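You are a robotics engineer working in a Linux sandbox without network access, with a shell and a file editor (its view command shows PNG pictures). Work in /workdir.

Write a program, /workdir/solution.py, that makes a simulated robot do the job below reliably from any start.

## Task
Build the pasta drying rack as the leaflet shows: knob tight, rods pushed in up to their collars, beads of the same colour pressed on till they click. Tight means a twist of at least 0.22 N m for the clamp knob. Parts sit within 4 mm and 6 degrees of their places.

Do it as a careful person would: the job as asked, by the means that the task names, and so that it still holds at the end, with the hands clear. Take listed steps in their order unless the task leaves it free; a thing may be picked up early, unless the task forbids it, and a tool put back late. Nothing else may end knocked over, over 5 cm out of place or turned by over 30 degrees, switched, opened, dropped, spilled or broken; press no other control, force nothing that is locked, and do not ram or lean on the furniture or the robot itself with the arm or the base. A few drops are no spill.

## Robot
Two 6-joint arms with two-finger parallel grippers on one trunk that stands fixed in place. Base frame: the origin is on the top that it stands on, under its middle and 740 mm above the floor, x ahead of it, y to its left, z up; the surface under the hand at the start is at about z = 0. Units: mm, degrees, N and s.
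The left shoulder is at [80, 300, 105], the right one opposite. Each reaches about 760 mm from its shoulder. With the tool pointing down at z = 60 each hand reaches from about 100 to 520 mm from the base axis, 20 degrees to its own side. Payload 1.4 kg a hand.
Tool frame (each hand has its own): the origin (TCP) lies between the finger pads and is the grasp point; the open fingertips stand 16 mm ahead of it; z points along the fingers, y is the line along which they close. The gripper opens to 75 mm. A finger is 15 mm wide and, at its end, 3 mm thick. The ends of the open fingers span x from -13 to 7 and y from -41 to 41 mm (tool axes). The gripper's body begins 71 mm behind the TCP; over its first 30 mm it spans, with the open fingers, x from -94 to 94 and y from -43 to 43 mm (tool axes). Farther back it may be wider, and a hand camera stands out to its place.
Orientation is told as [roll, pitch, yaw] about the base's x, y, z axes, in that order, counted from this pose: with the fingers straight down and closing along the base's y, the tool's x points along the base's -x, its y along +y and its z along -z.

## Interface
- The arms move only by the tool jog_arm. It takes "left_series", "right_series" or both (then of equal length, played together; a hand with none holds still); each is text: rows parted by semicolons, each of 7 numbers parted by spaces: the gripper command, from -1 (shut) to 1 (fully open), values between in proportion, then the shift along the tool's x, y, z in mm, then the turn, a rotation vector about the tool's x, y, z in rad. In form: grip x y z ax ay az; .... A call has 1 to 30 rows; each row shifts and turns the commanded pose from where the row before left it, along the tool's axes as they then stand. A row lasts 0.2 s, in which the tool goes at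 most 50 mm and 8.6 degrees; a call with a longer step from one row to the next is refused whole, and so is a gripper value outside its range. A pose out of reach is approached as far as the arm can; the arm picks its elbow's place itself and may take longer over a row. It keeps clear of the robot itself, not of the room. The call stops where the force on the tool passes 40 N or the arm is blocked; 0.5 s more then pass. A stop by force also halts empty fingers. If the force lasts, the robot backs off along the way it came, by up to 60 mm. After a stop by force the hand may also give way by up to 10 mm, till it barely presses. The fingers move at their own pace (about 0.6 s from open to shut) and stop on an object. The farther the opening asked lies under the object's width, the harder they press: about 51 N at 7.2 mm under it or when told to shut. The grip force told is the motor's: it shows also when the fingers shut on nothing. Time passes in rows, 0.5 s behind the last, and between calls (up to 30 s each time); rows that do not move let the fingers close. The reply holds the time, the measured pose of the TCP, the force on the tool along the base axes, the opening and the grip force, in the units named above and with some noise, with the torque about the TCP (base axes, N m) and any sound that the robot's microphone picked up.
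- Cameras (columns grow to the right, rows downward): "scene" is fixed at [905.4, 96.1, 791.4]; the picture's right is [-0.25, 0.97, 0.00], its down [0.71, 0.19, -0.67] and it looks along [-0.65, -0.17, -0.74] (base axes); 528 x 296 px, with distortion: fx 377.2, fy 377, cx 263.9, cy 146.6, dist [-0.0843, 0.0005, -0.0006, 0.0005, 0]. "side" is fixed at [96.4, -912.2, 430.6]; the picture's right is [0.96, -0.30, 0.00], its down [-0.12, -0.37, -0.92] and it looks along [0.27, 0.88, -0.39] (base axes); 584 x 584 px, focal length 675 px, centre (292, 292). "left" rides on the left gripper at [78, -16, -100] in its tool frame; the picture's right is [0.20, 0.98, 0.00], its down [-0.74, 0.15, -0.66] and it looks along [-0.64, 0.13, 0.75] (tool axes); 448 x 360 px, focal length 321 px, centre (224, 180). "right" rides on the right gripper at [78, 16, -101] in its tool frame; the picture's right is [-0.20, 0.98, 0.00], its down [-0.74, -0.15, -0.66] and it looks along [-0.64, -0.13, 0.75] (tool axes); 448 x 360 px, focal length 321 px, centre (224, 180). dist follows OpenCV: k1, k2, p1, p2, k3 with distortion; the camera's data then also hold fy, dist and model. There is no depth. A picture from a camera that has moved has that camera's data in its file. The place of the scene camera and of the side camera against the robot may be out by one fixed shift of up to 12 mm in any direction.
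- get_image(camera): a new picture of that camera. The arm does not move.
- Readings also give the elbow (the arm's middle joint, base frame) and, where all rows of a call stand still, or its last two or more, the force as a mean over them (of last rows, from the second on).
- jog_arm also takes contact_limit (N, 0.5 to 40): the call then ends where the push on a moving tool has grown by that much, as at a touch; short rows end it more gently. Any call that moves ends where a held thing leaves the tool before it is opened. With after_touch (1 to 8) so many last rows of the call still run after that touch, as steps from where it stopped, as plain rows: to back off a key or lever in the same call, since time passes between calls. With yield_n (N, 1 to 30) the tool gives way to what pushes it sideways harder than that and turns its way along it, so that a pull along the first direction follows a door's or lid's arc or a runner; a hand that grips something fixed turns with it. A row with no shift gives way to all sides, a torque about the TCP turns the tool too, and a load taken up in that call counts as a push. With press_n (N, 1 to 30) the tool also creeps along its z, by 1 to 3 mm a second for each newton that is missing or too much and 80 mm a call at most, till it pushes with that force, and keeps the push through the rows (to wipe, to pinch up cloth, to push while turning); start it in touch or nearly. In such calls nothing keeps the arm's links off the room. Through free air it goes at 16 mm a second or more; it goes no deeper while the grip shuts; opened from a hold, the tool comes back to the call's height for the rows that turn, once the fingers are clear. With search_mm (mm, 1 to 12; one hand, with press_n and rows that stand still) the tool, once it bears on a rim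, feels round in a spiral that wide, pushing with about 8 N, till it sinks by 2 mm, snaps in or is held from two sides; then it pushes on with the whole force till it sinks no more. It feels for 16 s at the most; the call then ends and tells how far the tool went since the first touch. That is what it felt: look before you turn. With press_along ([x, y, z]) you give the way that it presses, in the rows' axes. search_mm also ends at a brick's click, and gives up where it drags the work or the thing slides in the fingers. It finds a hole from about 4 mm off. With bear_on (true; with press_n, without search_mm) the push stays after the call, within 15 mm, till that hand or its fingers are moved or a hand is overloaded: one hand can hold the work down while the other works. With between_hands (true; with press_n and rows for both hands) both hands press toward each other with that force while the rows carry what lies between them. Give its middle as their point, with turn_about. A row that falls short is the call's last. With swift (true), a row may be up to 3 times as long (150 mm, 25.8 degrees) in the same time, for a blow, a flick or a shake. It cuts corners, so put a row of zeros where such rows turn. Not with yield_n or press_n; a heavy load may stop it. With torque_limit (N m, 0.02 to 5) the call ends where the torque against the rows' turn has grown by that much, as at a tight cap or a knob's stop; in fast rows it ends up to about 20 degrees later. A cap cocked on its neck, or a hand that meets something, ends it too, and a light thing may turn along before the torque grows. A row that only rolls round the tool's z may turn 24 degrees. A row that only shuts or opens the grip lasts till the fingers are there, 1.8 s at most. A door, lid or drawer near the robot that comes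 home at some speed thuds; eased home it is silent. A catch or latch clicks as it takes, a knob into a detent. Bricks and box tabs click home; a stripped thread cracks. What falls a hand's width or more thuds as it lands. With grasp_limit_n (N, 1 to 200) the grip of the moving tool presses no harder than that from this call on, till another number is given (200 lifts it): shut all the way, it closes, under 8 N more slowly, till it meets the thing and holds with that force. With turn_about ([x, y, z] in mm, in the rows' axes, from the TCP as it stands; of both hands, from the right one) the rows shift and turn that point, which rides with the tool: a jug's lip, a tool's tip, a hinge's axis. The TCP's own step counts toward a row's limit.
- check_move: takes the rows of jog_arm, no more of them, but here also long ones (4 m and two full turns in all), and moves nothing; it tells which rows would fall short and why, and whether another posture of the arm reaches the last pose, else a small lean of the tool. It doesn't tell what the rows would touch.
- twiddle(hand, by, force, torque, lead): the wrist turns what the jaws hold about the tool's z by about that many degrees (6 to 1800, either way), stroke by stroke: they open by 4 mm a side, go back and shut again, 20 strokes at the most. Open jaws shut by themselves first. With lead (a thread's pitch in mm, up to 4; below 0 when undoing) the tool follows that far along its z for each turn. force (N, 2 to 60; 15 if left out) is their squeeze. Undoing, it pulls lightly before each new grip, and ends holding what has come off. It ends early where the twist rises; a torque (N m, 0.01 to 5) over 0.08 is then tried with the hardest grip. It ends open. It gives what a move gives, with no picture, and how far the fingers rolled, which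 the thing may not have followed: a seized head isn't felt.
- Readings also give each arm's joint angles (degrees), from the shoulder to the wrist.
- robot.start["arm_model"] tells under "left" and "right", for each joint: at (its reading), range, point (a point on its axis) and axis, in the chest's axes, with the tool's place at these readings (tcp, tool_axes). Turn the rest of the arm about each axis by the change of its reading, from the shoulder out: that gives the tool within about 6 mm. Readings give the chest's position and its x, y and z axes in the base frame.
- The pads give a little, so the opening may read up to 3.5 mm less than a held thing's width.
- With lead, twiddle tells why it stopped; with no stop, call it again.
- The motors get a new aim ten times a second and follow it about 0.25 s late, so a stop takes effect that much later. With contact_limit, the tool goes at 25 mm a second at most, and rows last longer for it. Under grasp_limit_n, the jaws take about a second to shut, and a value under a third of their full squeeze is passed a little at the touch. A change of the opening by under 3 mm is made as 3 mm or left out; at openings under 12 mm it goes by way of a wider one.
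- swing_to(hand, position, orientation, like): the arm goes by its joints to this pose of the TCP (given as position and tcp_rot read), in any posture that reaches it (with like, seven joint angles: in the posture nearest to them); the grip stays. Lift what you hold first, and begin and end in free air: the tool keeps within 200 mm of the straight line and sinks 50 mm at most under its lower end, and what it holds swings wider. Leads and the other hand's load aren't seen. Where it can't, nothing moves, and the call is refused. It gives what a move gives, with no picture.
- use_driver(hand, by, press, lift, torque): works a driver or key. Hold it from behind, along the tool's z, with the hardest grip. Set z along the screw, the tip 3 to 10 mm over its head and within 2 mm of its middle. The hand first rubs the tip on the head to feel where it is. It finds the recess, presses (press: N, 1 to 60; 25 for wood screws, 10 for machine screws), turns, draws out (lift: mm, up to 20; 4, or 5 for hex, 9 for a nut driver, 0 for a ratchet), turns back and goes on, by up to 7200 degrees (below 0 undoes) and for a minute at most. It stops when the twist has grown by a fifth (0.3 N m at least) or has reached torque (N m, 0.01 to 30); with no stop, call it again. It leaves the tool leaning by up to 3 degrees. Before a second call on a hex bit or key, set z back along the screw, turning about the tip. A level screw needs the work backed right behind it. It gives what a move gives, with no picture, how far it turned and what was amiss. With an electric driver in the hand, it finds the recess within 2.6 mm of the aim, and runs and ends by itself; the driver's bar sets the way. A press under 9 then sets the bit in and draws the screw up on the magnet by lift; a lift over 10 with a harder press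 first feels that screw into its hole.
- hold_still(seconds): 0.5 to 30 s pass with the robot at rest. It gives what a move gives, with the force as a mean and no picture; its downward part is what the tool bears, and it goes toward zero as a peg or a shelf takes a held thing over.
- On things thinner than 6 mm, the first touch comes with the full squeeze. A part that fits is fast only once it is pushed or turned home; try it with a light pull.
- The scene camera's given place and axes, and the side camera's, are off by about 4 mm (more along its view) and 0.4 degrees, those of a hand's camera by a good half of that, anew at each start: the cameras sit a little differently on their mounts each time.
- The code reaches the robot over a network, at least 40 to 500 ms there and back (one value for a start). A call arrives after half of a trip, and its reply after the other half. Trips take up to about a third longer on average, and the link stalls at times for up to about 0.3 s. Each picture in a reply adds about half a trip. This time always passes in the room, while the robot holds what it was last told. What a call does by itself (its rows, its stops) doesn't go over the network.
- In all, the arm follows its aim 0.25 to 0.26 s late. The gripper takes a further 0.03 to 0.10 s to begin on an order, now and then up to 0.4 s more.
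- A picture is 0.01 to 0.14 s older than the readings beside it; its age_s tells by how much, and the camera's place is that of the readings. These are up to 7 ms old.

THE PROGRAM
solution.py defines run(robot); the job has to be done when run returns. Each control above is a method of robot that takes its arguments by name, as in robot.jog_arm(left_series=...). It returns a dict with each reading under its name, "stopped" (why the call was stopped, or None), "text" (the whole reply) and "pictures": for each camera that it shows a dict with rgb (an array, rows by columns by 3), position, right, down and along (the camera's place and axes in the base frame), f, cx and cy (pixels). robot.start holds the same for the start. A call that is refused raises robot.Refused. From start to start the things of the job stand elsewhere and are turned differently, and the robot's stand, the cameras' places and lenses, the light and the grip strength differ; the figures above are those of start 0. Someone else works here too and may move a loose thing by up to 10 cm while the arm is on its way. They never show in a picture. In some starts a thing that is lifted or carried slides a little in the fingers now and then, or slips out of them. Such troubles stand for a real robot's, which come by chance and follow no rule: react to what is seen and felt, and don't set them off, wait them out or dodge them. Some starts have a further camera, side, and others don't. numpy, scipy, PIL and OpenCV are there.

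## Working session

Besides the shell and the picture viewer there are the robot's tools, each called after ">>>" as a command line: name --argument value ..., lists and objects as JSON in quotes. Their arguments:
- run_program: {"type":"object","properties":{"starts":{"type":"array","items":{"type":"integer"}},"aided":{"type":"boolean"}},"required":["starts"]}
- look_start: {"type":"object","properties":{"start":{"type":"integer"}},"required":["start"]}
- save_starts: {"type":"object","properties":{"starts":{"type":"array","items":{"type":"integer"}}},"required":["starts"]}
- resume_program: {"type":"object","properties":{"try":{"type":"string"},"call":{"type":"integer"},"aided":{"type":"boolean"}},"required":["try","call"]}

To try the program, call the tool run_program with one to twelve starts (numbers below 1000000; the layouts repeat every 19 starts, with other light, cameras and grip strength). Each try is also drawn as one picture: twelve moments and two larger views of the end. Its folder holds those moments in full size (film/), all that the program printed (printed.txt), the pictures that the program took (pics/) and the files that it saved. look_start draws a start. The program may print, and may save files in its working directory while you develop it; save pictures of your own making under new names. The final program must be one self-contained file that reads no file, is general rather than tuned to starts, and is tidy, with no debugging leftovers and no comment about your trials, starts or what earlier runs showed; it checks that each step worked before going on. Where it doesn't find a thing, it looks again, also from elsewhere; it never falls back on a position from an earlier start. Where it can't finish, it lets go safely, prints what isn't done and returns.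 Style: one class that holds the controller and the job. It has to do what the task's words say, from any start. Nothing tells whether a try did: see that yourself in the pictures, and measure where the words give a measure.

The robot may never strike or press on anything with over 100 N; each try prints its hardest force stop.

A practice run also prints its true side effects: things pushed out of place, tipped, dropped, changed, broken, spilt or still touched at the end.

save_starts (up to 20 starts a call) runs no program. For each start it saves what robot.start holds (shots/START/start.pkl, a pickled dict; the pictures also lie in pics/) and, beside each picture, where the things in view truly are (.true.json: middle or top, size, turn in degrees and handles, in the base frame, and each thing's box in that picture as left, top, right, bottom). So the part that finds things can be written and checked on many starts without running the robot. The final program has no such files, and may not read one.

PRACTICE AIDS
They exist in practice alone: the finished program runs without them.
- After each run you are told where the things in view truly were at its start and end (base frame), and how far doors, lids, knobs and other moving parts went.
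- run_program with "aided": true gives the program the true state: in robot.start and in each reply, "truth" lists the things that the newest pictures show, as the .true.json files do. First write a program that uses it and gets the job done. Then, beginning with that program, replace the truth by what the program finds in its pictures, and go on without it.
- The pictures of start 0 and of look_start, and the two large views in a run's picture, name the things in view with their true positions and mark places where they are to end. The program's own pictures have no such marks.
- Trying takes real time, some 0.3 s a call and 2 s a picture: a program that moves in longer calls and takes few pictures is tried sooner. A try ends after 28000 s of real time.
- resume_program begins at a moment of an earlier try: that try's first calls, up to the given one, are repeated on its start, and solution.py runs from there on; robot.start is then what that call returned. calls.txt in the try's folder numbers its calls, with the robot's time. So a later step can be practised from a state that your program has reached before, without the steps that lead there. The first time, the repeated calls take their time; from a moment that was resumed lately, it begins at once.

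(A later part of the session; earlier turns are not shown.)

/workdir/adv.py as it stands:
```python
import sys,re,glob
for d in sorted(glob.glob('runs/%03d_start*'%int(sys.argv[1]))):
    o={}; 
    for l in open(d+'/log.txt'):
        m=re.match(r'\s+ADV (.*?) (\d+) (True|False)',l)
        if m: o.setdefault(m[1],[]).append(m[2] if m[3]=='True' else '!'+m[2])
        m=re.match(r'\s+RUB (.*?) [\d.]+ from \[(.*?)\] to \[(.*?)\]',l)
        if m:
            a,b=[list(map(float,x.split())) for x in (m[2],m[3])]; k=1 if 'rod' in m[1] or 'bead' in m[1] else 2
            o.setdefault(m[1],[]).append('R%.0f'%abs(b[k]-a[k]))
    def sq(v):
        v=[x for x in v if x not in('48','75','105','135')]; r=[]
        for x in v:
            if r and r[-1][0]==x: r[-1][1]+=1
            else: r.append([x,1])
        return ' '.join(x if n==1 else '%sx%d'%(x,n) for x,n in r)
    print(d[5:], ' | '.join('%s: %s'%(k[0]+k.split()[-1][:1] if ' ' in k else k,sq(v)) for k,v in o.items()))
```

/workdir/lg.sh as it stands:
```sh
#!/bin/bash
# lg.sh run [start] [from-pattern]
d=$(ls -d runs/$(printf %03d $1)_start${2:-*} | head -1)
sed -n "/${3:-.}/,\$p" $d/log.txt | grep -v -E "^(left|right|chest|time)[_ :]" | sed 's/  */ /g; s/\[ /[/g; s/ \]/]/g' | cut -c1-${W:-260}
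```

>>> run_program --starts '[76,78,79,84,85,90,92,83]' --aided true

```text
start 76: the program ran to its end; ended at 1172 s after 657 calls; force stops 0; side effects: none; picture: runs/036_start76/film.png
truly, at the start (base frame, mm): pasta rack base middle [394.0, -35.0, 15.0], turned 1.0 degrees; pasta rack post middle [475.0, 280.0, 95.0], turned -90.0 degrees; pasta rack beam middle [395.0, 115.0, 29.0], turned -90.0 degrees; clamp disc middle [420.0, 280.0, 22.0], turned -90.0 degrees; red drying rod middle [355.0, -346.0, 29.0], turned 5.0 degrees; yellow drying rod middle [405.0, -342.0, 29.0], turned 5.0 degrees; green drying rod middle [455.0, -337.0, 29.0], turned 5.0 degrees; blue drying rod middle [305.0, -351.0, 29.0], turned 5.0 degrees; clamp knob middle [484.0, 178.0, 31.0], turned 113.0 degrees; red end bead middle [310.0, 205.0, 26.0], turned 160.0 degrees; yellow end bead middle [365.0, 205.0, 26.0], turned 160.0 degrees; green end bead middle [310.0, 280.0, 26.0], turned 160.0 degrees; blue end bead middle [365.0, 280.0, 26.0], turned 160.0 degrees; rod holder middle [379.0, -344.0, 15.0], turned -85.0 degrees; pasta rack parts holder middle [395.0, 195.0, 9.0], turned -90.0 degrees; pasta drying rack leaflet middle [615.0, -40.0, 133.0], turned -90.0 degrees
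truly, at the end (base frame, mm): pasta rack base middle [365.0, -63.0, 15.0], turned -91.0 degrees; pasta rack post middle [365.0, -64.0, 99.0], turned 88.0 degrees; pasta rack beam middle [366.0, -63.0, 151.0], turned -93.0 degrees; clamp disc middle [366.0, -64.0, 170.0], turned -145.0 degrees; red drying rod middle [278.0, -60.0, 150.0], turned -2.0 degrees; yellow drying rod middle [323.0, -62.0, 150.0], turned 178.0 degrees; green drying rod middle [407.0, -66.0, 150.0], turned -2.0 degrees; blue drying rod middle [453.0, -68.0, 150.0], turned -3.0 degrees; clamp knob middle [365.0, -64.0, 191.0], turned 5.0 degrees; red end bead middle [282.0, 59.0, 150.0], turned 177.0 degrees; yellow end bead middle [327.0, 57.0, 150.0], turned 8.0 degrees; green end bead middle [412.0, 53.0, 150.0], turned 176.0 degrees; blue end bead middle [460.0, 51.0, 150.0], turned 177.0 degrees; rod holder middle [382.0, -344.0, 15.0], turned -84.0 degrees; pasta rack parts holder middle [395.0, 195.0, 9.0], turned -90.0 degrees
Trouble: the post is not where it was
Trouble: the beam is not where it was
calls 657 pics 170 cpu 216

start 78: the program ran to its end; ended at 1303 s after 676 calls; force stops 0; side effects: none; picture: runs/036_start78/film.png
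truly, at the start (base frame, mm): pasta rack base middle [220.0, -96.0, 15.0], turned -91.0 degrees; pasta rack post middle [406.0, 244.0, 95.0], turned -91.0 degrees; pasta rack beam middle [322.0, 81.0, 29.0], turned -91.0 degrees; clamp disc middle [351.0, 245.0, 22.0], turned -91.0 degrees; red drying rod middle [297.0, -368.0, 29.0], turned 8.0 degrees; yellow drying rod middle [347.0, -361.0, 29.0], turned 8.0 degrees; green drying rod middle [396.0, -354.0, 29.0], turned 8.0 degrees; blue drying rod middle [248.0, -375.0, 29.0], turned 8.0 degrees; clamp knob middle [346.0, 151.0, 31.0], turned -2.0 degrees; red end bead middle [239.0, 173.0, 26.0], turned 158.0 degrees; yellow end bead middle [294.0, 171.0, 26.0], turned 158.0 degrees; green end bead middle [241.0, 248.0, 26.0], turned 158.0 degrees; blue end bead middle [296.0, 246.0, 26.0], turned 158.0 degrees; pasta rack parts holder middle [324.0, 161.0, 9.0], turned -91.0 degrees; rod holder middle [321.0, -365.0, 15.0], turned -82.0 degrees; pasta drying rack leaflet middle [561.0, -96.0, 133.0], turned -90.0 degrees
truly, at the end (base frame, mm): pasta rack base middle [265.0, -68.0, 15.0], turned -93.0 degrees; pasta rack post middle [265.0, -69.0, 99.0], turned -93.0 degrees; pasta rack beam middle [265.0, -69.0, 151.0], turned -95.0 degrees; clamp disc middle [265.0, -69.0, 170.0], turned -146.0 degrees; red drying rod middle [177.0, -62.0, 150.0], turned 175.0 degrees; yellow drying rod middle [223.0, -66.0, 150.0], turned 176.0 degrees; green drying rod middle [307.0, -72.0, 150.0], turned -4.0 degrees; blue drying rod middle [352.0, -76.0, 150.0], turned 174.0 degrees; clamp knob middle [265.0, -69.0, 191.0], turned -112.0 degrees; red end bead middle [186.0, 57.0, 150.0], turned 172.0 degrees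; yellow end bead middle [231.0, 53.0, 150.0], turned 172.0 degrees; green end bead middle [316.0, 47.0, 150.0], turned 174.0 degrees; blue end bead middle [365.0, 43.0, 150.0], turned -3.0 degrees; rod holder middle [323.0, -365.0, 15.0], turned -82.0 degrees; pasta rack parts holder middle [324.0, 161.0, 9.0], turned -91.0 degrees; pasta drying rack leaflet middle [561.0, -96.0, 133.0], turned -90.0 degrees
calls 676 pics 174 cpu 242

start 79: the program ran to its end; ended at 1333 s after 676 calls; force stops 0; side effects: none; picture: runs/036_start79/film.png
truly, at the start (base frame, mm): pasta rack base middle [222.0, 3.0, 15.0], turned -91.0 degrees; pasta rack post middle [325.0, 330.0, 95.0], turned -90.0 degrees; pasta rack beam middle [245.0, 165.0, 29.0], turned -90.0 degrees; clamp disc middle [270.0, 330.0, 22.0], turned -90.0 degrees; red drying rod middle [228.0, -234.0, 29.0], turned 0.0 degrees; yellow drying rod middle [278.0, -234.0, 29.0], turned 0.0 degrees; green drying rod middle [328.0, -234.0, 29.0], turned 0.0 degrees; blue drying rod middle [178.0, -234.0, 29.0], turned 0.0 degrees; clamp knob middle [259.0, 269.0, 31.0], turned -164.0 degrees; red end bead middle [160.0, 255.0, 26.0], turned 160.0 degrees; yellow end bead middle [215.0, 255.0, 26.0], turned 160.0 degrees; green end bead middle [160.0, 330.0, 26.0], turned 160.0 degrees; blue end bead middle [215.0, 330.0, 26.0], turned 160.0 degrees; pasta rack parts holder middle [245.0, 245.0, 9.0], turned -90.0 degrees; rod holder middle [252.0, -234.0, 15.0], turned -90.0 degrees; pasta drying rack leaflet middle [465.0, 10.0, 133.0], turned -90.0 degrees
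truly, at the end (base frame, mm): pasta rack base middle [225.0, 1.0, 15.0], turned -87.0 degrees; pasta rack post middle [225.0, 1.0, 99.0], turned -88.0 degrees; pasta rack beam middle [225.0, 1.0, 151.0], turned -89.0 degrees; clamp disc middle [225.0, 2.0, 170.0], turned 157.0 degrees; red drying rod middle [138.0, -1.0, 150.0], turned 1.0 degrees; yellow drying rod middle [183.0, 0.0, 150.0], turned 2.0 degrees; green drying rod middle [267.0, 1.0, 150.0], turned 1.0 degrees; blue drying rod middle [313.0, 2.0, 150.0], turned -180.0 degrees; clamp knob middle [225.0, 1.0, 191.0], turned 33.0 degrees; red end bead middle [135.0, 118.0, 150.0], turned 176.0 degrees; yellow end bead middle [180.0, 119.0, 150.0], turned 2.0 degrees; green end bead middle [265.0, 121.0, 150.0], turned 3.0 degrees; blue end bead middle [313.0, 121.0, 150.0], turned 3.0 degrees; pasta rack parts holder middle [245.0, 245.0, 9.0], turned -90.0 degrees; rod holder middle [253.0, -234.0, 15.0], turned -90.0 degrees; pasta drying rack leaflet middle [465.0, 10.0, 133.0], turned -90.0 degrees
Trouble: no hand can move the green bead
Trouble: no hand can move the green bead
Trouble: no hand can move the red bead
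Trouble: no hand can move the red bead
calls 676 pics 178 cpu 212

start 84: the program ran to its end; ended at 1534 s after 718 calls; force stops 0; side effects: none; picture: runs/036_start84/film.png
truly, at the start (base frame, mm): pasta rack base middle [304.0, -96.0, 15.0], turned -88.0 degrees; pasta rack post middle [457.0, 221.0, 95.0], turned -92.0 degrees; pasta rack beam middle [338.0, 83.0, 29.0], turned 93.0 degrees; clamp disc middle [402.0, 223.0, 22.0], turned -92.0 degrees; red drying rod middle [356.0, -361.0, 29.0], turned 9.0 degrees; yellow drying rod middle [406.0, -353.0, 29.0], turned 9.0 degrees; green drying rod middle [455.0, -345.0, 29.0], turned 9.0 degrees; blue drying rod middle [307.0, -369.0, 29.0], turned 9.0 degrees; clamp knob middle [487.0, 166.0, 31.0], turned 122.0 degrees; red end bead middle [290.0, 152.0, 26.0], turned 157.0 degrees; yellow end bead middle [344.0, 150.0, 26.0], turned 157.0 degrees; green end bead middle [293.0, 227.0, 26.0], turned 157.0 degrees; blue end bead middle [347.0, 225.0, 26.0], turned 157.0 degrees; rod holder middle [380.0, -357.0, 15.0], turned -81.0 degrees; pasta rack parts holder middle [374.0, 139.0, 9.0], turned -92.0 degrees; pasta drying rack leaflet middle [615.0, -90.0, 133.0], turned -90.0 degrees
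truly, at the end (base frame, mm): pasta rack base middle [304.0, -96.0, 15.0], turned -89.0 degrees; pasta rack post middle [303.0, -96.0, 99.0], turned -89.0 degrees; pasta rack beam middle [303.0, -96.0, 151.0], turned -90.0 degrees; clamp disc middle [303.0, -96.0, 170.0], turned -141.0 degrees; red drying rod middle [215.0, -95.0, 150.0], turned 180.0 degrees; yellow drying rod middle [262.0, -96.0, 150.0], turned -180.0 degrees; green drying rod middle [345.0, -96.0, 150.0], turned 0.0 degrees; blue drying rod middle [391.0, -96.0, 150.0], turned 180.0 degrees; clamp knob middle [303.0, -96.0, 191.0], turned -3.0 degrees; red end bead middle [215.0, 24.0, 150.0], turned 30.0 degrees; yellow end bead middle [261.0, 23.0, 150.0], turned 1.0 degrees; green end bead middle [345.0, 23.0, 150.0], turned 1.0 degrees; blue end bead middle [391.0, 23.0, 150.0], turned 1.0 degrees; rod holder middle [380.0, -357.0, 15.0], turned -81.0 degrees; pasta rack parts holder middle [374.0, 139.0, 9.0], turned -92.0 degrees; pasta drying rack leaflet middle [615.0, -90.0, 133.0], turned -90.0 degrees
Trouble: the yellow bead is not where it was
Trouble: the yellow bead is not where it was
Trouble: the red bead is not where it was
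Trouble: the red bead is not where it was
calls 718 pics 200 cpu 194

start 85: the program ran to its end; ended at 1353 s after 741 calls; force stops 0; side effects: none; picture: runs/036_start85/film.png
truly, at the start (base frame, mm): pasta rack base middle [246.0, -32.0, 15.0], turned 97.0 degrees; pasta rack post middle [415.0, 279.0, 95.0], turned -92.0 degrees; pasta rack beam middle [316.0, 139.0, 29.0], turned 83.0 degrees; clamp disc middle [360.0, 282.0, 22.0], turned -92.0 degrees; red drying rod middle [318.0, -324.0, 29.0], turned 4.0 degrees; yellow drying rod middle [368.0, -320.0, 29.0], turned 4.0 degrees; green drying rod middle [418.0, -316.0, 29.0], turned 4.0 degrees; blue drying rod middle [268.0, -328.0, 29.0], turned 4.0 degrees; clamp knob middle [542.0, 236.0, 15.0], turned 85.0 degrees; red end bead middle [247.0, 211.0, 26.0], turned 157.0 degrees; yellow end bead middle [302.0, 209.0, 26.0], turned 157.0 degrees; green end bead middle [250.0, 286.0, 26.0], turned 157.0 degrees; blue end bead middle [305.0, 284.0, 26.0], turned 157.0 degrees; rod holder middle [343.0, -322.0, 15.0], turned -86.0 degrees; pasta rack parts holder middle [331.0, 198.0, 9.0], turned -92.0 degrees; pasta drying rack leaflet middle [565.0, -40.0, 133.0], turned -90.0 degrees
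truly, at the end (base frame, mm): pasta rack base middle [253.0, -21.0, 15.0], turned 90.0 degrees; pasta rack post middle [253.0, -22.0, 99.0], turned -89.0 degrees; pasta rack beam middle [253.0, -22.0, 151.0], turned -91.0 degrees; clamp disc middle [253.0, -21.0, 170.0], turned -161.0 degrees; red drying rod middle [165.0, -21.0, 150.0], turned 179.0 degrees; yellow drying rod middle [211.0, -22.0, 150.0], turned 179.0 degrees; green drying rod middle [295.0, -22.0, 150.0], turned -1.0 degrees; blue drying rod middle [341.0, -23.0, 150.0], turned 178.0 degrees; clamp knob middle [253.0, -22.0, 191.0], turned 126.0 degrees; red end bead middle [167.0, 98.0, 150.0], turned 25.0 degrees; yellow end bead middle [212.0, 98.0, 150.0], turned 179.0 degrees; green end bead middle [297.0, 97.0, 150.0], turned 177.0 degrees; blue end bead middle [345.0, 96.0, 150.0], turned 177.0 degrees; rod holder middle [343.0, -322.0, 15.0], turned -86.0 degrees; pasta rack parts holder middle [331.0, 198.0, 9.0], turned -92.0 degrees; pasta drying rack leaflet middle [565.0, -40.0, 133.0], turned -90.0 degrees
Trouble: the post is not where it was
Trouble: the knob is not where it was
Trouble: the knob is not where it was
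Trouble: the yellow bead is not where it was
calls 741 pics 202 cpu 281

start 90: the program ran to its end; ended at 1473 s after 752 calls; force stops 0; side effects: none; picture: runs/036_start90/film.png
truly, at the start (base frame, mm): pasta rack base middle [371.0, -100.0, 15.0], turned -96.0 degrees; pasta rack post middle [461.0, 227.0, 95.0], turned -96.0 degrees; pasta rack beam middle [335.0, 48.0, 29.0], turned -87.0 degrees; clamp disc middle [501.0, 173.0, 18.0], turned 12.0 degrees; red drying rod middle [351.0, -398.0, 29.0], turned 11.0 degrees; yellow drying rod middle [400.0, -388.0, 29.0], turned 11.0 degrees; green drying rod middle [449.0, -378.0, 29.0], turned 11.0 degrees; blue drying rod middle [302.0, -408.0, 29.0], turned 11.0 degrees; clamp knob middle [411.0, 177.0, 31.0], turned -4.0 degrees; red end bead middle [289.0, 169.0, 26.0], turned 154.0 degrees; yellow end bead middle [343.0, 164.0, 26.0], turned 154.0 degrees; green end bead middle [296.0, 244.0, 26.0], turned 154.0 degrees; blue end bead middle [351.0, 238.0, 26.0], turned 154.0 degrees; rod holder middle [375.0, -393.0, 15.0], turned -79.0 degrees; pasta rack parts holder middle [372.0, 151.0, 9.0], turned -96.0 degrees; pasta drying rack leaflet middle [615.0, -90.0, 133.0], turned -90.0 degrees
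truly, at the end (base frame, mm): pasta rack base middle [371.0, -100.0, 15.0], turned -96.0 degrees; pasta rack post middle [371.0, -100.0, 99.0], turned -96.0 degrees; pasta rack beam middle [371.0, -100.0, 151.0], turned -98.0 degrees; clamp disc middle [372.0, -100.0, 170.0], turned 70.0 degrees; red drying rod middle [284.0, -88.0, 150.0], turned 173.0 degrees; yellow drying rod middle [330.0, -95.0, 150.0], turned -7.0 degrees; green drying rod middle [413.0, -106.0, 150.0], turned -8.0 degrees; blue drying rod middle [458.0, -113.0, 150.0], turned 172.0 degrees; clamp knob middle [371.0, -100.0, 191.0], turned -70.0 degrees; red end bead middle [299.0, 30.0, 150.0], turned 28.0 degrees; yellow end bead middle [345.0, 24.0, 150.0], turned -6.0 degrees; green end bead middle [429.0, 12.0, 150.0], turned 172.0 degrees; blue end bead middle [474.0, 5.0, 150.0], turned 172.0 degrees; rod holder middle [376.0, -393.0, 15.0], turned -78.0 degrees; pasta rack parts holder middle [372.0, 151.0, 9.0], turned -96.0 degrees; pasta drying rack leaflet middle [615.0, -90.0, 133.0], turned -90.0 degrees
Trouble: the post is not where it was
Trouble: the disc is not where it was
Trouble: the blue rod is not where it was
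Trouble: the yellow bead is not where it was
calls 752 pics 204 cpu 309

start 92: the program ran to its end; ended at 1913 s after 1042 calls; force stops 0; side effects: none; picture: runs/036_start92/film.png
truly, at the start (base frame, mm): pasta rack base middle [222.0, -88.0, 15.0], turned -86.0 degrees; pasta rack post middle [363.0, 224.0, 95.0], turned -95.0 degrees; pasta rack beam middle [210.0, 74.0, 29.0], turned -67.0 degrees; clamp disc middle [308.0, 229.0, 22.0], turned -95.0 degrees; red drying rod middle [263.0, -342.0, 29.0], turned -2.0 degrees; yellow drying rod middle [313.0, -344.0, 29.0], turned -2.0 degrees; green drying rod middle [363.0, -346.0, 29.0], turned -2.0 degrees; blue drying rod middle [213.0, -340.0, 29.0], turned -2.0 degrees; clamp knob middle [353.0, 122.0, 31.0], turned -25.0 degrees; red end bead middle [192.0, 163.0, 26.0], turned 155.0 degrees; yellow end bead middle [247.0, 158.0, 26.0], turned 155.0 degrees; green end bead middle [198.0, 238.0, 26.0], turned 155.0 degrees; blue end bead middle [253.0, 233.0, 26.0], turned 155.0 degrees; rod holder middle [288.0, -343.0, 15.0], turned -92.0 degrees; pasta rack parts holder middle [276.0, 146.0, 9.0], turned -95.0 degrees; pasta drying rack leaflet middle [515.0, -90.0, 133.0], turned -90.0 degrees
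truly, at the end (base frame, mm): pasta rack base middle [256.0, -71.0, 15.0], turned -92.0 degrees; pasta rack post middle [256.0, -71.0, 99.0], turned -92.0 degrees; pasta rack beam middle [256.0, -71.0, 151.0], turned -92.0 degrees; clamp disc middle [256.0, -71.0, 170.0], turned -148.0 degrees; red drying rod middle [168.0, -69.0, 150.0], turned 179.0 degrees; yellow drying rod middle [214.0, -70.0, 151.0], turned -170.0 degrees; green drying rod middle [298.0, -74.0, 150.0], turned 178.0 degrees; blue drying rod middle [344.0, -76.0, 150.0], turned 178.0 degrees; clamp knob middle [256.0, -71.0, 191.0], turned -130.0 degrees; red end bead middle [170.0, 50.0, 150.0], turned 0.0 degrees; yellow end bead middle [158.0, 22.0, 10.0], turned -95.0 degrees; green end bead middle [303.0, 45.0, 150.0], turned -2.0 degrees; blue end bead middle [349.0, 43.0, 150.0], turned -1.0 degrees; rod holder middle [289.0, -343.0, 15.0], turned -92.0 degrees; pasta rack parts holder middle [276.0, 146.0, 9.0], turned -95.0 degrees; pasta drying rack leaflet middle [515.0, -90.0, 133.0], turned -90.0 degrees
Trouble: the beam slipped out of the fingers
Trouble: the yellow bead did not click
Trouble: the yellow bead did not click
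Trouble: the yellow bead did not click
Trouble: the yellow bead is not where it was
Trouble: the yellow bead did not click
Trouble: the yellow bead did not click
Trouble: the yellow bead did not click
calls 1042 pics 265 cpu 315

start 83: the program ran to its end; ended at 1344 s after 736 calls; force stops 0; side effects: none; picture: runs/036_start83/film.png
truly, at the start (base frame, mm): pasta rack base middle [365.0, 19.0, 15.0], turned -96.0 degrees; pasta rack post middle [460.0, 330.0, 95.0], turned -89.0 degrees; pasta rack beam middle [384.0, 164.0, 29.0], turned -89.0 degrees; clamp disc middle [405.0, 329.0, 22.0], turned -89.0 degrees; red drying rod middle [373.0, -308.0, 29.0], turned -1.0 degrees; yellow drying rod middle [423.0, -308.0, 29.0], turned -1.0 degrees; green drying rod middle [473.0, -309.0, 29.0], turned -1.0 degrees; blue drying rod middle [323.0, -307.0, 29.0], turned -1.0 degrees; clamp knob middle [449.0, 236.0, 31.0], turned 77.0 degrees; red end bead middle [297.0, 252.0, 26.0], turned 161.0 degrees; yellow end bead middle [352.0, 253.0, 26.0], turned 161.0 degrees; green end bead middle [295.0, 327.0, 26.0], turned 161.0 degrees; blue end bead middle [350.0, 328.0, 26.0], turned 161.0 degrees; rod holder middle [398.0, -308.0, 15.0], turned -91.0 degrees; pasta rack parts holder middle [382.0, 244.0, 9.0], turned -89.0 degrees; pasta drying rack leaflet middle [615.0, 10.0, 133.0], turned -90.0 degrees
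truly, at the end (base frame, mm): pasta rack base middle [365.0, 19.0, 15.0], turned -96.0 degrees; pasta rack post middle [366.0, 19.0, 99.0], turned -97.0 degrees; pasta rack beam middle [365.0, 19.0, 151.0], turned -98.0 degrees; clamp disc middle [365.0, 19.0, 170.0], turned -133.0 degrees; red drying rod middle [278.0, 31.0, 150.0], turned -7.0 degrees; yellow drying rod middle [324.0, 25.0, 150.0], turned -7.0 degrees; green drying rod middle [407.0, 13.0, 150.0], turned -8.0 degrees; blue drying rod middle [453.0, 6.0, 150.0], turned 171.0 degrees; clamp knob middle [366.0, 19.0, 191.0], turned -35.0 degrees; red end bead middle [293.0, 149.0, 150.0], turned 173.0 degrees; yellow end bead middle [339.0, 143.0, 150.0], turned 172.0 degrees; green end bead middle [423.0, 131.0, 150.0], turned 172.0 degrees; blue end bead middle [470.0, 124.0, 150.0], turned 171.0 degrees; rod holder middle [398.0, -308.0, 15.0], turned -91.0 degrees; pasta rack parts holder middle [382.0, 244.0, 9.0], turned -89.0 degrees
Trouble: the knob is not where it was
Trouble: the knob is not where it was
Trouble: the beam is not where it was
calls 736 pics 200 cpu 187
```

```bash
cd /workdir; python3 adv.py 36 | cut -c1-330; W=210 ./lg.sh 36 92 "STEP fit_bead_yellow" | grep -E "===|FAIL|TRUTH .|LA[YI]|find|heard|ADV|RUB" | head -90
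```

```text
036_start76 post: 8 22 | beam: 8 25 | disc: 8 25 | knob: 8 | br: 12 !26 R4 26 | gr: 12 !26 R3 26 | yr: 12 26 | rr: 12 !26 R4 26 | bb: 10 | gb: 10 | yb: 10 | rb: 10
036_start78 post: 8 22 | beam: 8 25 | disc: 8 25 | knob: 8 | br: 12 !26 R5 26 | gr: 12 !26 R5 26 | yr: 12 !26 R4 26 | rr: 12 !26 R4 26 | bb: 10 | gb: 10 | yb: 10 | rb: !10 R10 10
036_start79 post: 8 22 | beam: 8 25 | disc: 8 25 | knob: 8 | br: 12 26 | gr: 12 26 | yr: 12 !26 R2 !26 R3 26 | rr: 12 26 | bb: 10 | gb: 10 | yb: !10 R7 10 | rb: 10
036_start83 post: 8 22 | beam: 8 25 | disc: 8 25 | knob: 8 | br: 12 26 | gr: 12 !26 R3 !26 R3 !26 R3 !26 12 26 | yr: 12 !26 R4 !26 R5 26 | rr: 12 26 | bb: 10 | gb: 10 | yb: !10 R7 10 | rb: !10 R2 !10 R7 10
036_start84 post: !8 R8 8 22 | beam: 8 25 | disc: 8 25 | knob: 8 | br: 12 !26 R4 26 | gr: 12 26 | yr: 12 26 | rr: !12 R6 12 26 | bb: !10 R8 10 | gb: 10 | yb: !10 R8 10 | rb: !10 R10 10
036_start85 post: 8 22 | beam: !8 R7 8 25 | disc: 8 25 | knob: 8 | br: 12 26 | gr: 12 26 | yr: 12 !26 R5 26 | rr: 12 26 | bb: 10 | gb: 10 | yb: 10 | rb: !10 R8 10
036_start90 post: 8 22 | beam: 8 25 | disc: 8 25 | knob: 8 | br: 12 26 | gr: 12 !26 R4 !26 R6 26 | yr: 12 26 | rr: 12 !26 R4 26 | bb: 10 | gb: !10 R6 10 | yb: !10 R8 10 | rb: !10 R8 10
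036_start92 post: 8 22 | beam: 8 25 | disc: 8 25 | knob: 8 | br: 12 !26 R4 26 | gr: 12 !26 R5 26 | yr: 12 26 | rr: 12 26 | bb: 10 | gb: !10 R5 10 | yb: !10 R2 !10 R2 !10 R3 !10 R4 10 !10 R3 10 !10 R6 !10 R7 10 !10 R7 10 !10 R5 10 !10 R3 !10 R1 !10 R0 !10 R2 10 | rb: !10 R9 10
=== STEP fit_bead_yellow bead t1064 cpu217 01:22:33
 LAY ANEW yellow bead
 LAID yellow bead [317.1 194.9 26.] y-0.6 t0.0 cpu 10
 ADV yellow bead 10 False aside [0. 0. 0.] from [-1.2 17.1 -3.] to [-2.1 13.7 -5.5]
 RUB yellow bead 1.5 from [-2.1 14.2 -1.9] to [-7.1 11.9 -1.5]
 ADV yellow bead 10 False aside [-7.1 0. -1.5] from [-7.1 11.9 -1.5] to [-7.3 10.6 -3.4]
 RUB yellow bead 1.5 from [-0.5 13.8 -1.] to [-6.3 11.3 -1.9]
 ADV yellow bead 10 False aside [-6.3 0. -1.9] from [-6.3 11.3 -1.9] to [-7.3 10.6 -2.9]
 RUB yellow bead 1.5 from [-2.9 14.2 0.] to [-8.4 11.2 -2.7]
 ADV yellow bead 10 False aside [-8.4 0. -2.7] from [-8.4 11.2 -2.7] to [-10.1 10.2 -4.8]
 RUB yellow bead 1.5 from [-5.1 15.3 -5.2] to [-5.5 10.9 -8.]
 ADV yellow bead 10 True aside [-5.5 0. -8.] from [-5.5 10.9 -8.] to [-7. 4.6 -12.6]
!!! FAIL the yellow bead did not click
=== RECOVER
 TRUTH base [256 -71 15] y-92 t0 e[1 -5 2] | post [257 -72 99] y-91 t1 e[0 -3 -1] | beam [258 -73 151] y-92 t1 e[0 -3 0] | disc [258 -73 170] y-148 t1 e[0 -2 0] | red rod [170 -70 152] y-166 t88 e[0 -4 0] | yel
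 ADV yellow bead 10 False aside [0. 0. 0.] from [-1.8 17.2 -4.] to [-4.5 12.6 -6.7]
 RUB yellow bead 1.5 from [-2.5 14.7 -4.] to [-4.6 11.4 -6.5]
 ADV yellow bead 10 True aside [-4.6 0. -6.5] from [-4.6 11.4 -6.5] to [-6.8 5.6 -11.5]
!!! FAIL the yellow bead did not click
=== RECOVER
 TRUTH post [256 -70 99] y-92 t1 e[-1 -1 -1] | beam [257 -70 151] y-92 t1 e[0 0 0] | disc [257 -70 170] y-148 t1 e[-1 0 0] | red rod [169 -67 152] y-174 t89 e[0 0 0] | yellow rod [215 -71 151] y-173 t89 e[-1 -3
 ADV yellow bead 10 False aside [0. 0. 0.] from [-1.1 18.6 -3.9] to [-3.4 13.7 -5.6]
 RUB yellow bead 1.5 from [-2. 16.4 -4.3] to [-2.2 10. -8.7]
 ADV yellow bead 10 False aside [-2.2 0. -8.7] from [-2.2 10. -8.7] to [-1.9 7.3 -11.1]
 RUB yellow bead 1.5 from [-2.2 16.1 -5.8] to [-2. 9.5 -9.7]
 ADV yellow bead 10 True aside [-2. 0. -9.7] from [-2. 9.5 -9.7] to [-1.9 5.1 -14.5]
!!! FAIL the yellow bead did not click
=== RECOVER
 TRUTH post [255 -71 99] y-92 t0 e[0 0 -1] | beam [255 -71 151] y-92 t0 e[0 0 0] | disc [255 -71 170] y-148 t0 e[0 0 0] | red rod [167 -69 150] y-171 t88 e[0 1 1] | yellow rod [213 -72 151] y-165 t88 e[0 -3 -1]
 LAY ANEW yellow bead
!!! FAIL the yellow bead is not where it was
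=== RECOVER
 TRUTH post [256 -71 99] y-91 t0 e[-1 0 -1] | beam [256 -71 151] y-91 t0 e[-1 0 0] | disc [256 -71 170] y-147 t0 e[-1 0 0] | red rod [168 -70 151] y-170 t88 e[-1 2 0] | yellow rod [214 -72 151] y-168 t88 e[-1 -
 find yellow bead True 1.5s [(0.82, [316, 205, 26], 178, 0), (0.82, [316, 205, 26], 178, 0), (0.82, [316, 205, 26], 178, 0), (0.82, [316, 205, 26], 178, 0)]
 find yellow bead True 1.1s [(0.79, [316, 204, 26], 172, 0), (0.79, [316, 204, 26], 172, 0), (0.79, [316, 204, 26], 172, 0), (0.79, [316, 204, 26], 172, 0)]
 ADV yellow bead 10 False aside [0. 0. 0.] from [-1.6 19.8 -5.4] to [-4. 14.4 -5.7]
 RUB yellow bead 1.5 from [-2.9 17.8 -6.5] to [-4.4 11. -10.4]
 ADV yellow bead 10 True aside [-4.4 0. -10.4] from [-4.4 11. -10.4] to [-5.6 3.3 -15.5]
!!! FAIL the yellow bead did not click
=== RECOVER
 TRUTH beam [256 -70 151] y-91 t0 e[0 -1 0] | red rod [168 -70 151] y-171 t88 e[0 1 1] | yellow rod [214 -71 151] y-178 t90 e[0 -3 2] | green rod [298 -72 150] y176 t90 e[0 1 0] | blue rod [344 -73 150] y176 t9
 ADV yellow bead 10 False aside [0. 0. 0.] from [-1.2 17.7 -3.7] to [-2.9 15.1 -5.1]
 RUB yellow bead 1.5 from [-1.5 15.6 -4.6] to [-1.9 10.2 -9.3]
 ADV yellow bead 10 True aside [-1.9 0. -9.3] from [-1.9 10.2 -9.3] to [-2.8 3.5 -13.4]
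!!! FAIL the yellow bead did not click
=== RECOVER
 TRUTH beam [257 -71 151] y-91 t0 e[-1 0 0] | disc [257 -71 170] y-147 t0 e[-1 0 0] | red rod [169 -71 151] y-169 t88 e[-1 2 1] | yellow rod [215 -73 151] y-168 t88 e[0 -2 -1] | green rod [299 -72 150] y178 t90
 LAY ANEW yellow bead
 LAID yellow bead [313.6 198.2 26.] y-1.4 t0.0 cpu 1
 find yellow bead True 1.4s [(0.84, [314, 198, 26], 180, 0), (0.84, [314, 198, 26], 175, 0), (0.84, [314, 198, 26], 175, 0), (0.84, [314, 198, 26], 175, 0)]
 find yellow bead True 1.7s [(0.76, [312, 200, 26], 180, 0), (0.75, [316, 200, 26], 180, 0), (0.75, [312, 199, 26], 175, 0), (0.74, [316, 200, 26], 150, 0)]
 ADV yellow bead 10 False aside [0. 0. 0.] from [-1.1 16. -1.6] to [-3.6 13.5 -5.5]
 RUB yellow bead 1.5 from [-1.9 14.9 -4.] to [-7.2 12.3 -7.8]
 ADV yellow bead 10 False aside [-7.2 0. -7.8] from [-7.2 12.3 -7.8] to [-5.7 8.2 -10.9]
 RUB yellow bead 1.5 from [-2.1 13.7 -2.2] to [-3.8 12.7 -1.9]
 ADV yellow bead 10 False aside [-3.8 0. -1.9] from [-3.8 12.7 -1.9] to [-5.3 12.8 -4.8]
 RUB yellow bead 1.5 from [-2.1 13.6 -0.4] to [-3.7 13.1 -0.9]
 ADV yellow bead 10 False aside [-3.7 0. -0.9] from [-3.7 13.1 -0.9] to [-4.8 12.5 -4.4]
 RUB yellow bead 1.5 from [-4.2 13.7 -3.4] to [-7.7 12.1 -6.]
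 ADV yellow bead 10 True aside [-7.7 0. -6.] from [-7.7 12.1 -6.] to [-7.2 6.4 -10.4]
!!! FAIL the yellow bead did not click
=== RECOVER
 TRUTH post [256 -72 99] y-92 t0 e[-1 1 -1] | beam [256 -72 151] y-91 t0 e[0 1 0] | disc [256 -72 170] y-147 t0 e[0 1 0] | red rod [168 -71 151] y-167 t88 e[0 1 1] | yellow rod [214 -77 151] y-162 t87 e[-2 -1 -
#951 t1773 l 1r d[3.4 -12.8 5.7] at[209.8 33. 158.3] dq[0. 0.2 -0.1 3. 2.1 -0.7] F[-0.5 0.7 -0.7] M[0.03, -0.04, 0.01] g39.5 heard: thud | stops so far: 1
=== END fit_bead_yellow bead True
 TRUTH post [256 -71 99] y-92 t0 e[-1 0 -1] | beam [256 -71 151] y-91 t0 e[0 0 0] | disc [256 -71 170] y-148 t0 e[0 0 0] | red rod [168 -70 151] y-169 t88 e[0 0 1] | yellow rod [214 -75 151] y-170 t88 e[0 -4 1]
=== CHECKPOINT fit_bead_red bead 955
=== STEP fit_bead_red bead t1779 cpu300 01:47:45
 ADV red bead 10 False aside [0. 0. 0.] from [-1.1 15.7 0.1] to [0.3 8.7 -0.7]
 RUB red bead 1.5 from [0.9 13.1 0.1] to [0.6 3.8 2.1]
 ADV red bead 10 True aside [0.6 0. 2.1] from [0.6 3.8 2.1] to [-0.8 2. 0.3]
#1000 t1851 l 6r d[-0.5 -1.6 0.3] at[165.9 51.6 166.9] dq[1. 1.6 -3.2 -20.3 -6.2 -0.3] F[-0.1 14.6 2.4] M[0.22, 0.1, 0.07] g19.5 heard: snap | stops so far: 1
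#1000 t1851 r 7r d[-1. 1.3 -0.2] at[157.1 -139.6 152.1] dq[1.2 0.2 -0.8 -15.9 -6.2 -1.6] F[-2.2 -14.7 -0.5] M[-0.13, 0.23, -0.14] g8.8 heard: snap | stops so far: 1
=== END fit_bead_red bead True
 TRUTH disc [256 -71 170] y-147 t0 e[-3 3 0] | red rod [168 -70 150] y179 t90 e[-3 3 0] | yellow rod [214 -76 151] y-169 t88 e[-3 0 0] | green rod [298 -74 150] y178 t90 e[-3 4 2] | blue rod [344 -75 150] y178 
=== CHECKPOINT check_blue rod 1010
=== STEP check_blue rod t1864 cpu308 01:50:28
=== END check_blue rod True
 TRUTH yellow bead [158 22 10] y-95 t90 e[58 19 141]
=== CHECKPOINT check_green rod 1013
=== STEP check_green rod t1871 cpu309 01:50:36
=== END check_green rod True
 TRUTH yellow bead [158 22 10] y-95 t90 e[59 19 141]
=== CHECKPOINT check_yellow rod 1015
=== STEP check_yellow rod t1873 cpu310 01:50:38
 ADV yellow rod 135 True aside [0. 0. 0.] from [0.5 -5.9 0.7] to [-1.5 -2.3 0.2]
=== END check_yellow rod True
 TRUTH post [256 -71 99] y-92 t0 e[-2 4 -1] | beam [256 -71 151] y-92 t0 e[-2 6 0] | disc [256 -71 170] y-148 t0 e[-2 6 0] | red rod [168 -69 150] y179 t90 e[-2 6 1] | yellow rod [214 -70 151] y-170 t88 e[-2 6 
=== CHECKPOINT check_red rod 1038
=== STEP check_red rod t1903 cpu314 01:51:19
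```

```bash
cd /workdir && wc -l src/*.py && cat src/i_fit.py
```

```text
   339 src/a_geom.py
   184 src/b_vision.py
   239 src/c_parts.py
   118 src/d_arm.py
   303 src/e_see.py
   270 src/f_move.py
   129 src/g_find.py
   184 src/h_hands.py
   229 src/i_fit.py
   229 src/j_job.py
     4 src/z_run.py
  2228 total

    # ------------------------------------------------------------ fitting a part

    def off_seat(self, name):
        """Where a part's tip is against its seat, in its parent's axes."""
        seat = SEATS[name]
        return apply(inv(self.place(seat.parent)) @ self.place(name), seat.tip) - apply(seat.local, seat.tip)

    def short_of_seat(self, name):
        return -self.off_seat(name) @ SEATS[name].way

    def near_seat(self, name, short, aside):
        return self.short_of_seat(name) < short and np.linalg.norm(np.cross(self.off_seat(name), SEATS[name].way)) < aside

    def way_in(self, name):
        """The direction in which a part goes to its seat."""
        return self.place(SEATS[name].parent)[:3, :3] @ SEATS[name].way

    def leave_in(self, name, short=0.0):
        """Notes that a part sits on its parent, so far short of its seat, and may slide there."""
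        seat = SEATS[name]
        self.fitted.add(name)
        self.put(name, seat.parent, shifted(seat.local, -short * seat.way), kind_of(name).play)
        self.things[name].freedom = doubt(20 * np.abs(seat.way), 0)

    def renew_rack(self, but=None):
        """Finds the base if it is lost, and sets its estimate back on the table and the post's and beam's into their seats."""
        self.locate("base")
        self.loosen("base", doubt(1, (1, 1, 0.5)))
        T = self.place("base")
        self.expect("base", None, flat(*T[:2, 3], 0, yaw_of(T)), doubt((50, 50, 0.2), (0.05, 0.05, 50)))
        for name in self.fitted & {"post", "beam"} - {but}:
            yaw = np.clip(yaw_of(self.things[name].local), -3, 3)
            self.put(name, SEATS[name].parent, SEATS[name].local @ flat(0, 0, 0, yaw), kind_of(name).play)
            self.things[name].freedom = doubt(0, 0)

    def allow_for_play(self):
        """Work on the rods rocks the rack and turns the beam in its play."""
        if "knob" in self.fitted:
            self.loosen("base", doubt((0.4, 0.4, 0.1), (0.4, 0.4, 0.2)))
            self.loosen("beam", doubt(0.1, (0.1, 0.1, 0.8)))

    def tool_at(self, name, local, back, aside=0):
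        """The tool's pose with its part a length back from the seat."""
        seat = SEATS[name]
        return self.tool_for(name, self.place(seat.parent) @ shifted(local, aside - back * seat.way))

    def bring(self, name):
        """Takes a part to just before its seat. Gives the hand, and the seat as it suits that hand."""
        self.renew_rack()
        hand = self.fetch(name)
        self.make_room(hand)
        _, local = self.best_seat(hand, name, inv(self.things[name].local))
        need(local is not None and self.travel(hand, self.tool_at(name, local, SEATS[name].over + HOVER)),
             f"there is no way to the seat of the {name}")
        return hand, local

    def take_hold(self, name, better=()):
        """Takes hold of a part that is in its hole, by one of the better grasps if it can. Gives the hand and the seat."""
        kind, seat = kind_of(name), SEATS[name]
        choices = [(*self.best_reach(hand, name, self.place(name), grasp), hand, 0.7 * rank)
                   for (rank, grasp), hand in product(enumerate([*better, *kind.grasps]), kind.hands)]
        _, grasp, hand, _ = min(choices, key=lambda choice: choice[0] + choice[3])
        need(grasp is not None, f"the {name} is out of reach")
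        self.allow_for_play()
        self.grip(hand, name, grasp)
        self.expect(name, seat.parent, shifted(seat.local, -self.short_of_seat(name) * seat.way),
                    doubt(0.5 + 20 * np.abs(seat.way), 1 + 50 * np.abs(seat.way)))
        return hand, seat.local

    def watch(self, hand, name, local):
        """Posts the other hand's camera where it sees the parent while the part goes in."""
        seat, extra = SEATS[name], []
        for back in np.linspace(0, seat.over, 3):
            T = self.tool_at(name, local, back)
            q = self.aim(hand, T)
            extra += self.load(hand, T) + ([] if q is None else self.bodies(hand, q))
        points, distance, toward, lean = seat.watch
        toward *= np.sign(self.arms[hand].foot[1])
        self.go_see(OTHER[hand], apply(self.place(seat.parent), points), distance, toward, lean, 125, extra)

    def sight(self, hand, name):
        """Looks at a held part and its parent with both hands' cameras. The beam may stand in for the parent."""
        parent = SEATS[name].parent
        self.allow_for_play()
        seen = [self.look(eye, *self.rack_with(parent), name) for eye in (OTHER[hand], hand)]
        if not any(view.get(other) for view in seen for other in {parent} | self.fitted & {"beam"}):
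            self.things["base"].lost = True
            need(False, f"the {parent} is not where it was")
        need(any(view[name] for view in seen), f"the {name} does not show in the fingers")

    def advance(self, hand, name, local, probe, aside):
        """Takes a part in as deep as the probe. Tells whether it has kept up with the hand's command."""
        back = SEATS[name].depth - probe
        self.move(hand, self.tool_at(name, local, back, aside), 3 if probe < 30 else 6)
        if self.short_of_seat(name) < back + 4.5 and probe < 30 and back:
            self.sight(hand, name)
        return self.short_of_seat(name) < back + 4.5

    def line_up(self, hand, name, local, aside):
        """Takes a held part's tip to just before its hole, or so far aside of that."""
        seat = SEATS[name]
        self.sight(hand, name)
        self.weigh(hand)
        for _ in range(3):
            self.move(hand, self.tool_at(name, local, seat.depth + 3.5, aside), 4)
            self.weigh(hand)
            if np.linalg.norm(np.cross(seat.way, self.off_seat(name) - aside)) < 1.2:
                break

    def enter(self, hand, name, local):
        """Finds the way in for a held part: straight on, or else by rubbing it on the rim, here and there."""
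        seat = SEATS[name]
        if seat.over > seat.depth:
            self.sight(hand, name)
            self.move(hand, self.tool_at(name, local, seat.depth + 10), 6)
        for attempt, aside in enumerate([0, 0, 0, *3 * ring(seat.way, 4)]):
            self.line_up(hand, name, local, aside)
            if attempt:
                self.move(hand, self.tool_at(name, local, seat.depth, aside), 3)
                self.rub(hand, name, 2 if seat.way[2] else 1.5, 2.5)
                aside = self.off_seat(name) + self.short_of_seat(name) * seat.way
            if self.advance(hand, name, local, seat.probes[0], aside):
                tip, along = adjoint(pose(seat.tip)), np.abs(seat.way @ local[:3, :3])
                self.expect(name, seat.parent, shifted(local, -self.short_of_seat(name) * seat.way),
                            tip @ doubt(0.7 + 50 * along, 50) @ tip.T)
                return
            self.move(hand, self.tool_at(name, local, seat.depth + 9, aside), 5)
        need(False, f"the {name} found no way in")

    def rub(self, hand, name, force, reach=0.0):
        """Presses a caught part on lightly and sweeps its tip to and fro, in a new direction each time, so that it slips in.

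        The sweeps just overcome the friction and go on by the reach; meanwhile the part wiggles about its way."""
        arm, way = self.arms[hand], self.way_in(name)
        tip, (first, second), poses = apply(self.things[name].local, SEATS[name].tip), ring(way, 4)[:2], []
        for turn in np.r_[0, np.linspace(0, np.pi, 57)]:
            side = np.sin(8 * turn) * (np.cos(turn) * first + np.sin(turn) * second)
            arm.push = flex(arm, arm.q, force * (way + 1.1 * side), point=tip)
            wiggle = spin(way, SEATS[name].wiggle * np.sin(19 * turn))
            T = turned(chain(arm, arm.q + arm.sag + arm.push)[0], wiggle, apply(arm.reading, tip))
            poses.append(shifted(T, reach * side))
        self.drive({hand: poses})
        self.loosen("base", doubt((1.5, 1.5, 0), (0, 0, 0.7)))

    def work_in(self, hand, name, local):
        """Takes an entered part on, stage by stage. Where it catches or binds, it is eased back and lined up anew."""
        seat = SEATS[name]
        for before, probe in zip(seat.probes, seat.probes[1:]):
            caught, attempt = probe < 30, 0
            while self.short_of_seat(name) > seat.depth - probe and not self.advance(hand, name, local, probe, 0):
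                attempt += 1
                need(attempt < 8, f"the {name} is stuck in its hole")
                back = seat.depth - before + 2 if caught else self.short_of_seat(name) + 2
                aside = self.random.normal(size=2) @ ring(seat.way, 4)[:2] * 0.3 * (attempt - 1)
                self.move(hand, self.tool_at(name, local, back, aside), 4)
                if attempt % 2 == 0 or not caught:
                    self.sight(hand, name)
                    self.move(hand, self.tool_at(name, local, back, aside), 4)
                if caught:
                    self.weigh(hand)
                    self.move(hand, self.tool_at(name, local, back - 3, aside), 3)
                    self.rub(hand, name, min(1 + 0.25 * attempt, 2))

    def insert(self, name):
        """Gets a part into its hole, as deep as it goes without a push. Gives the hand and the seat."""
        entered = name in self.fitted
        hand, local = self.take_hold(name) if entered else self.bring(name)
        self.watch(hand, name, local)
        if not entered:
            self.enter(hand, name, local)
        self.work_in(hand, name, local)
        return hand, local

    def push_home(self, hand, local):
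        """Pushes the part in a hand home, checks that it is, and lets go."""
        name = self.arms[hand].held
        for more in (0, 1, 2):
            self.move(hand, self.tool_at(name, local, 0), 5, (SEATS[name].force + more) * self.way_in(name))
            self.sight(hand, name)
            if self.short_of_seat(name) < 2:
                break
        need(self.short_of_seat(name) < 3, f"the {name} did not go home")
        self.release(hand)

    def release(self, hand, short=0.0):
        """Lets go of a part that sits so far short of its seat."""
        name = self.arms[hand].held
        self.leave_in(name, short)
        self.let_go(hand, kind_of(name).opening)

    def is_home(self, name):
        """Looks whether a fitted part sits in its seat."""
        self.renew_rack(name)
        self.allow_for_play()
        self.loosen(name, doubt(3 * np.abs(SEATS[name].way), 0))
        for hand in kind_of(name).hands:
            self.make_room(hand)
            if self.go_see(hand, apply(self.place(name), -20 * SEATS[name].way), 240, None, 20):
                if self.see_or_lose(hand, name):
                    return self.short_of_seat(name) < 3
        need(False, f"the {name} can't be seen in its seat")

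    def fit(self, name):
        if name not in self.fitted or not self.is_home(name):
            self.push_home(*self.insert(name))

    def draw_off(self, hand, name):
        """Draws a part back from its seat in short steps, which keep the pull light. Tells whether it came."""
        stalls = 0
        while self.short_of_seat(name) < SEATS[name].over + HOVER - 5 and stalls < 3:
            before = self.short_of_seat(name)
            self.move(hand, shifted(self.place(hand), -10 * self.way_in(name)), 5)
            stalls += self.short_of_seat(name) < before + 4
        return stalls < 3

    def recover(self):
        """After a failed attempt: ends any push, draws a loose part off its seat and takes the hands off the rack."""
        self.drive({hand: self.commands(hand, [self.place(hand)], 10) for hand in HANDS})
        for name, hand in self.holdings().items():
            seat = SEATS[name]
            if name not in self.fitted and self.near_seat(name, seat.over + 5, 25):
                if self.near_seat(name, min(seat.stays, seat.depth - 3), 6) or not self.draw_off(hand, name):
                    self.fitted.add(name)
        for hand, arm in self.arms.items():
            if arm.held in self.fitted:
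                self.release(hand, max(self.short_of_seat(arm.held), 0))
            elif not arm.held and self.clearance(hand, arm.q, self.solids(), 8) < 8:
                self.let_go(hand, 18 * (arm.grip == -1))
```

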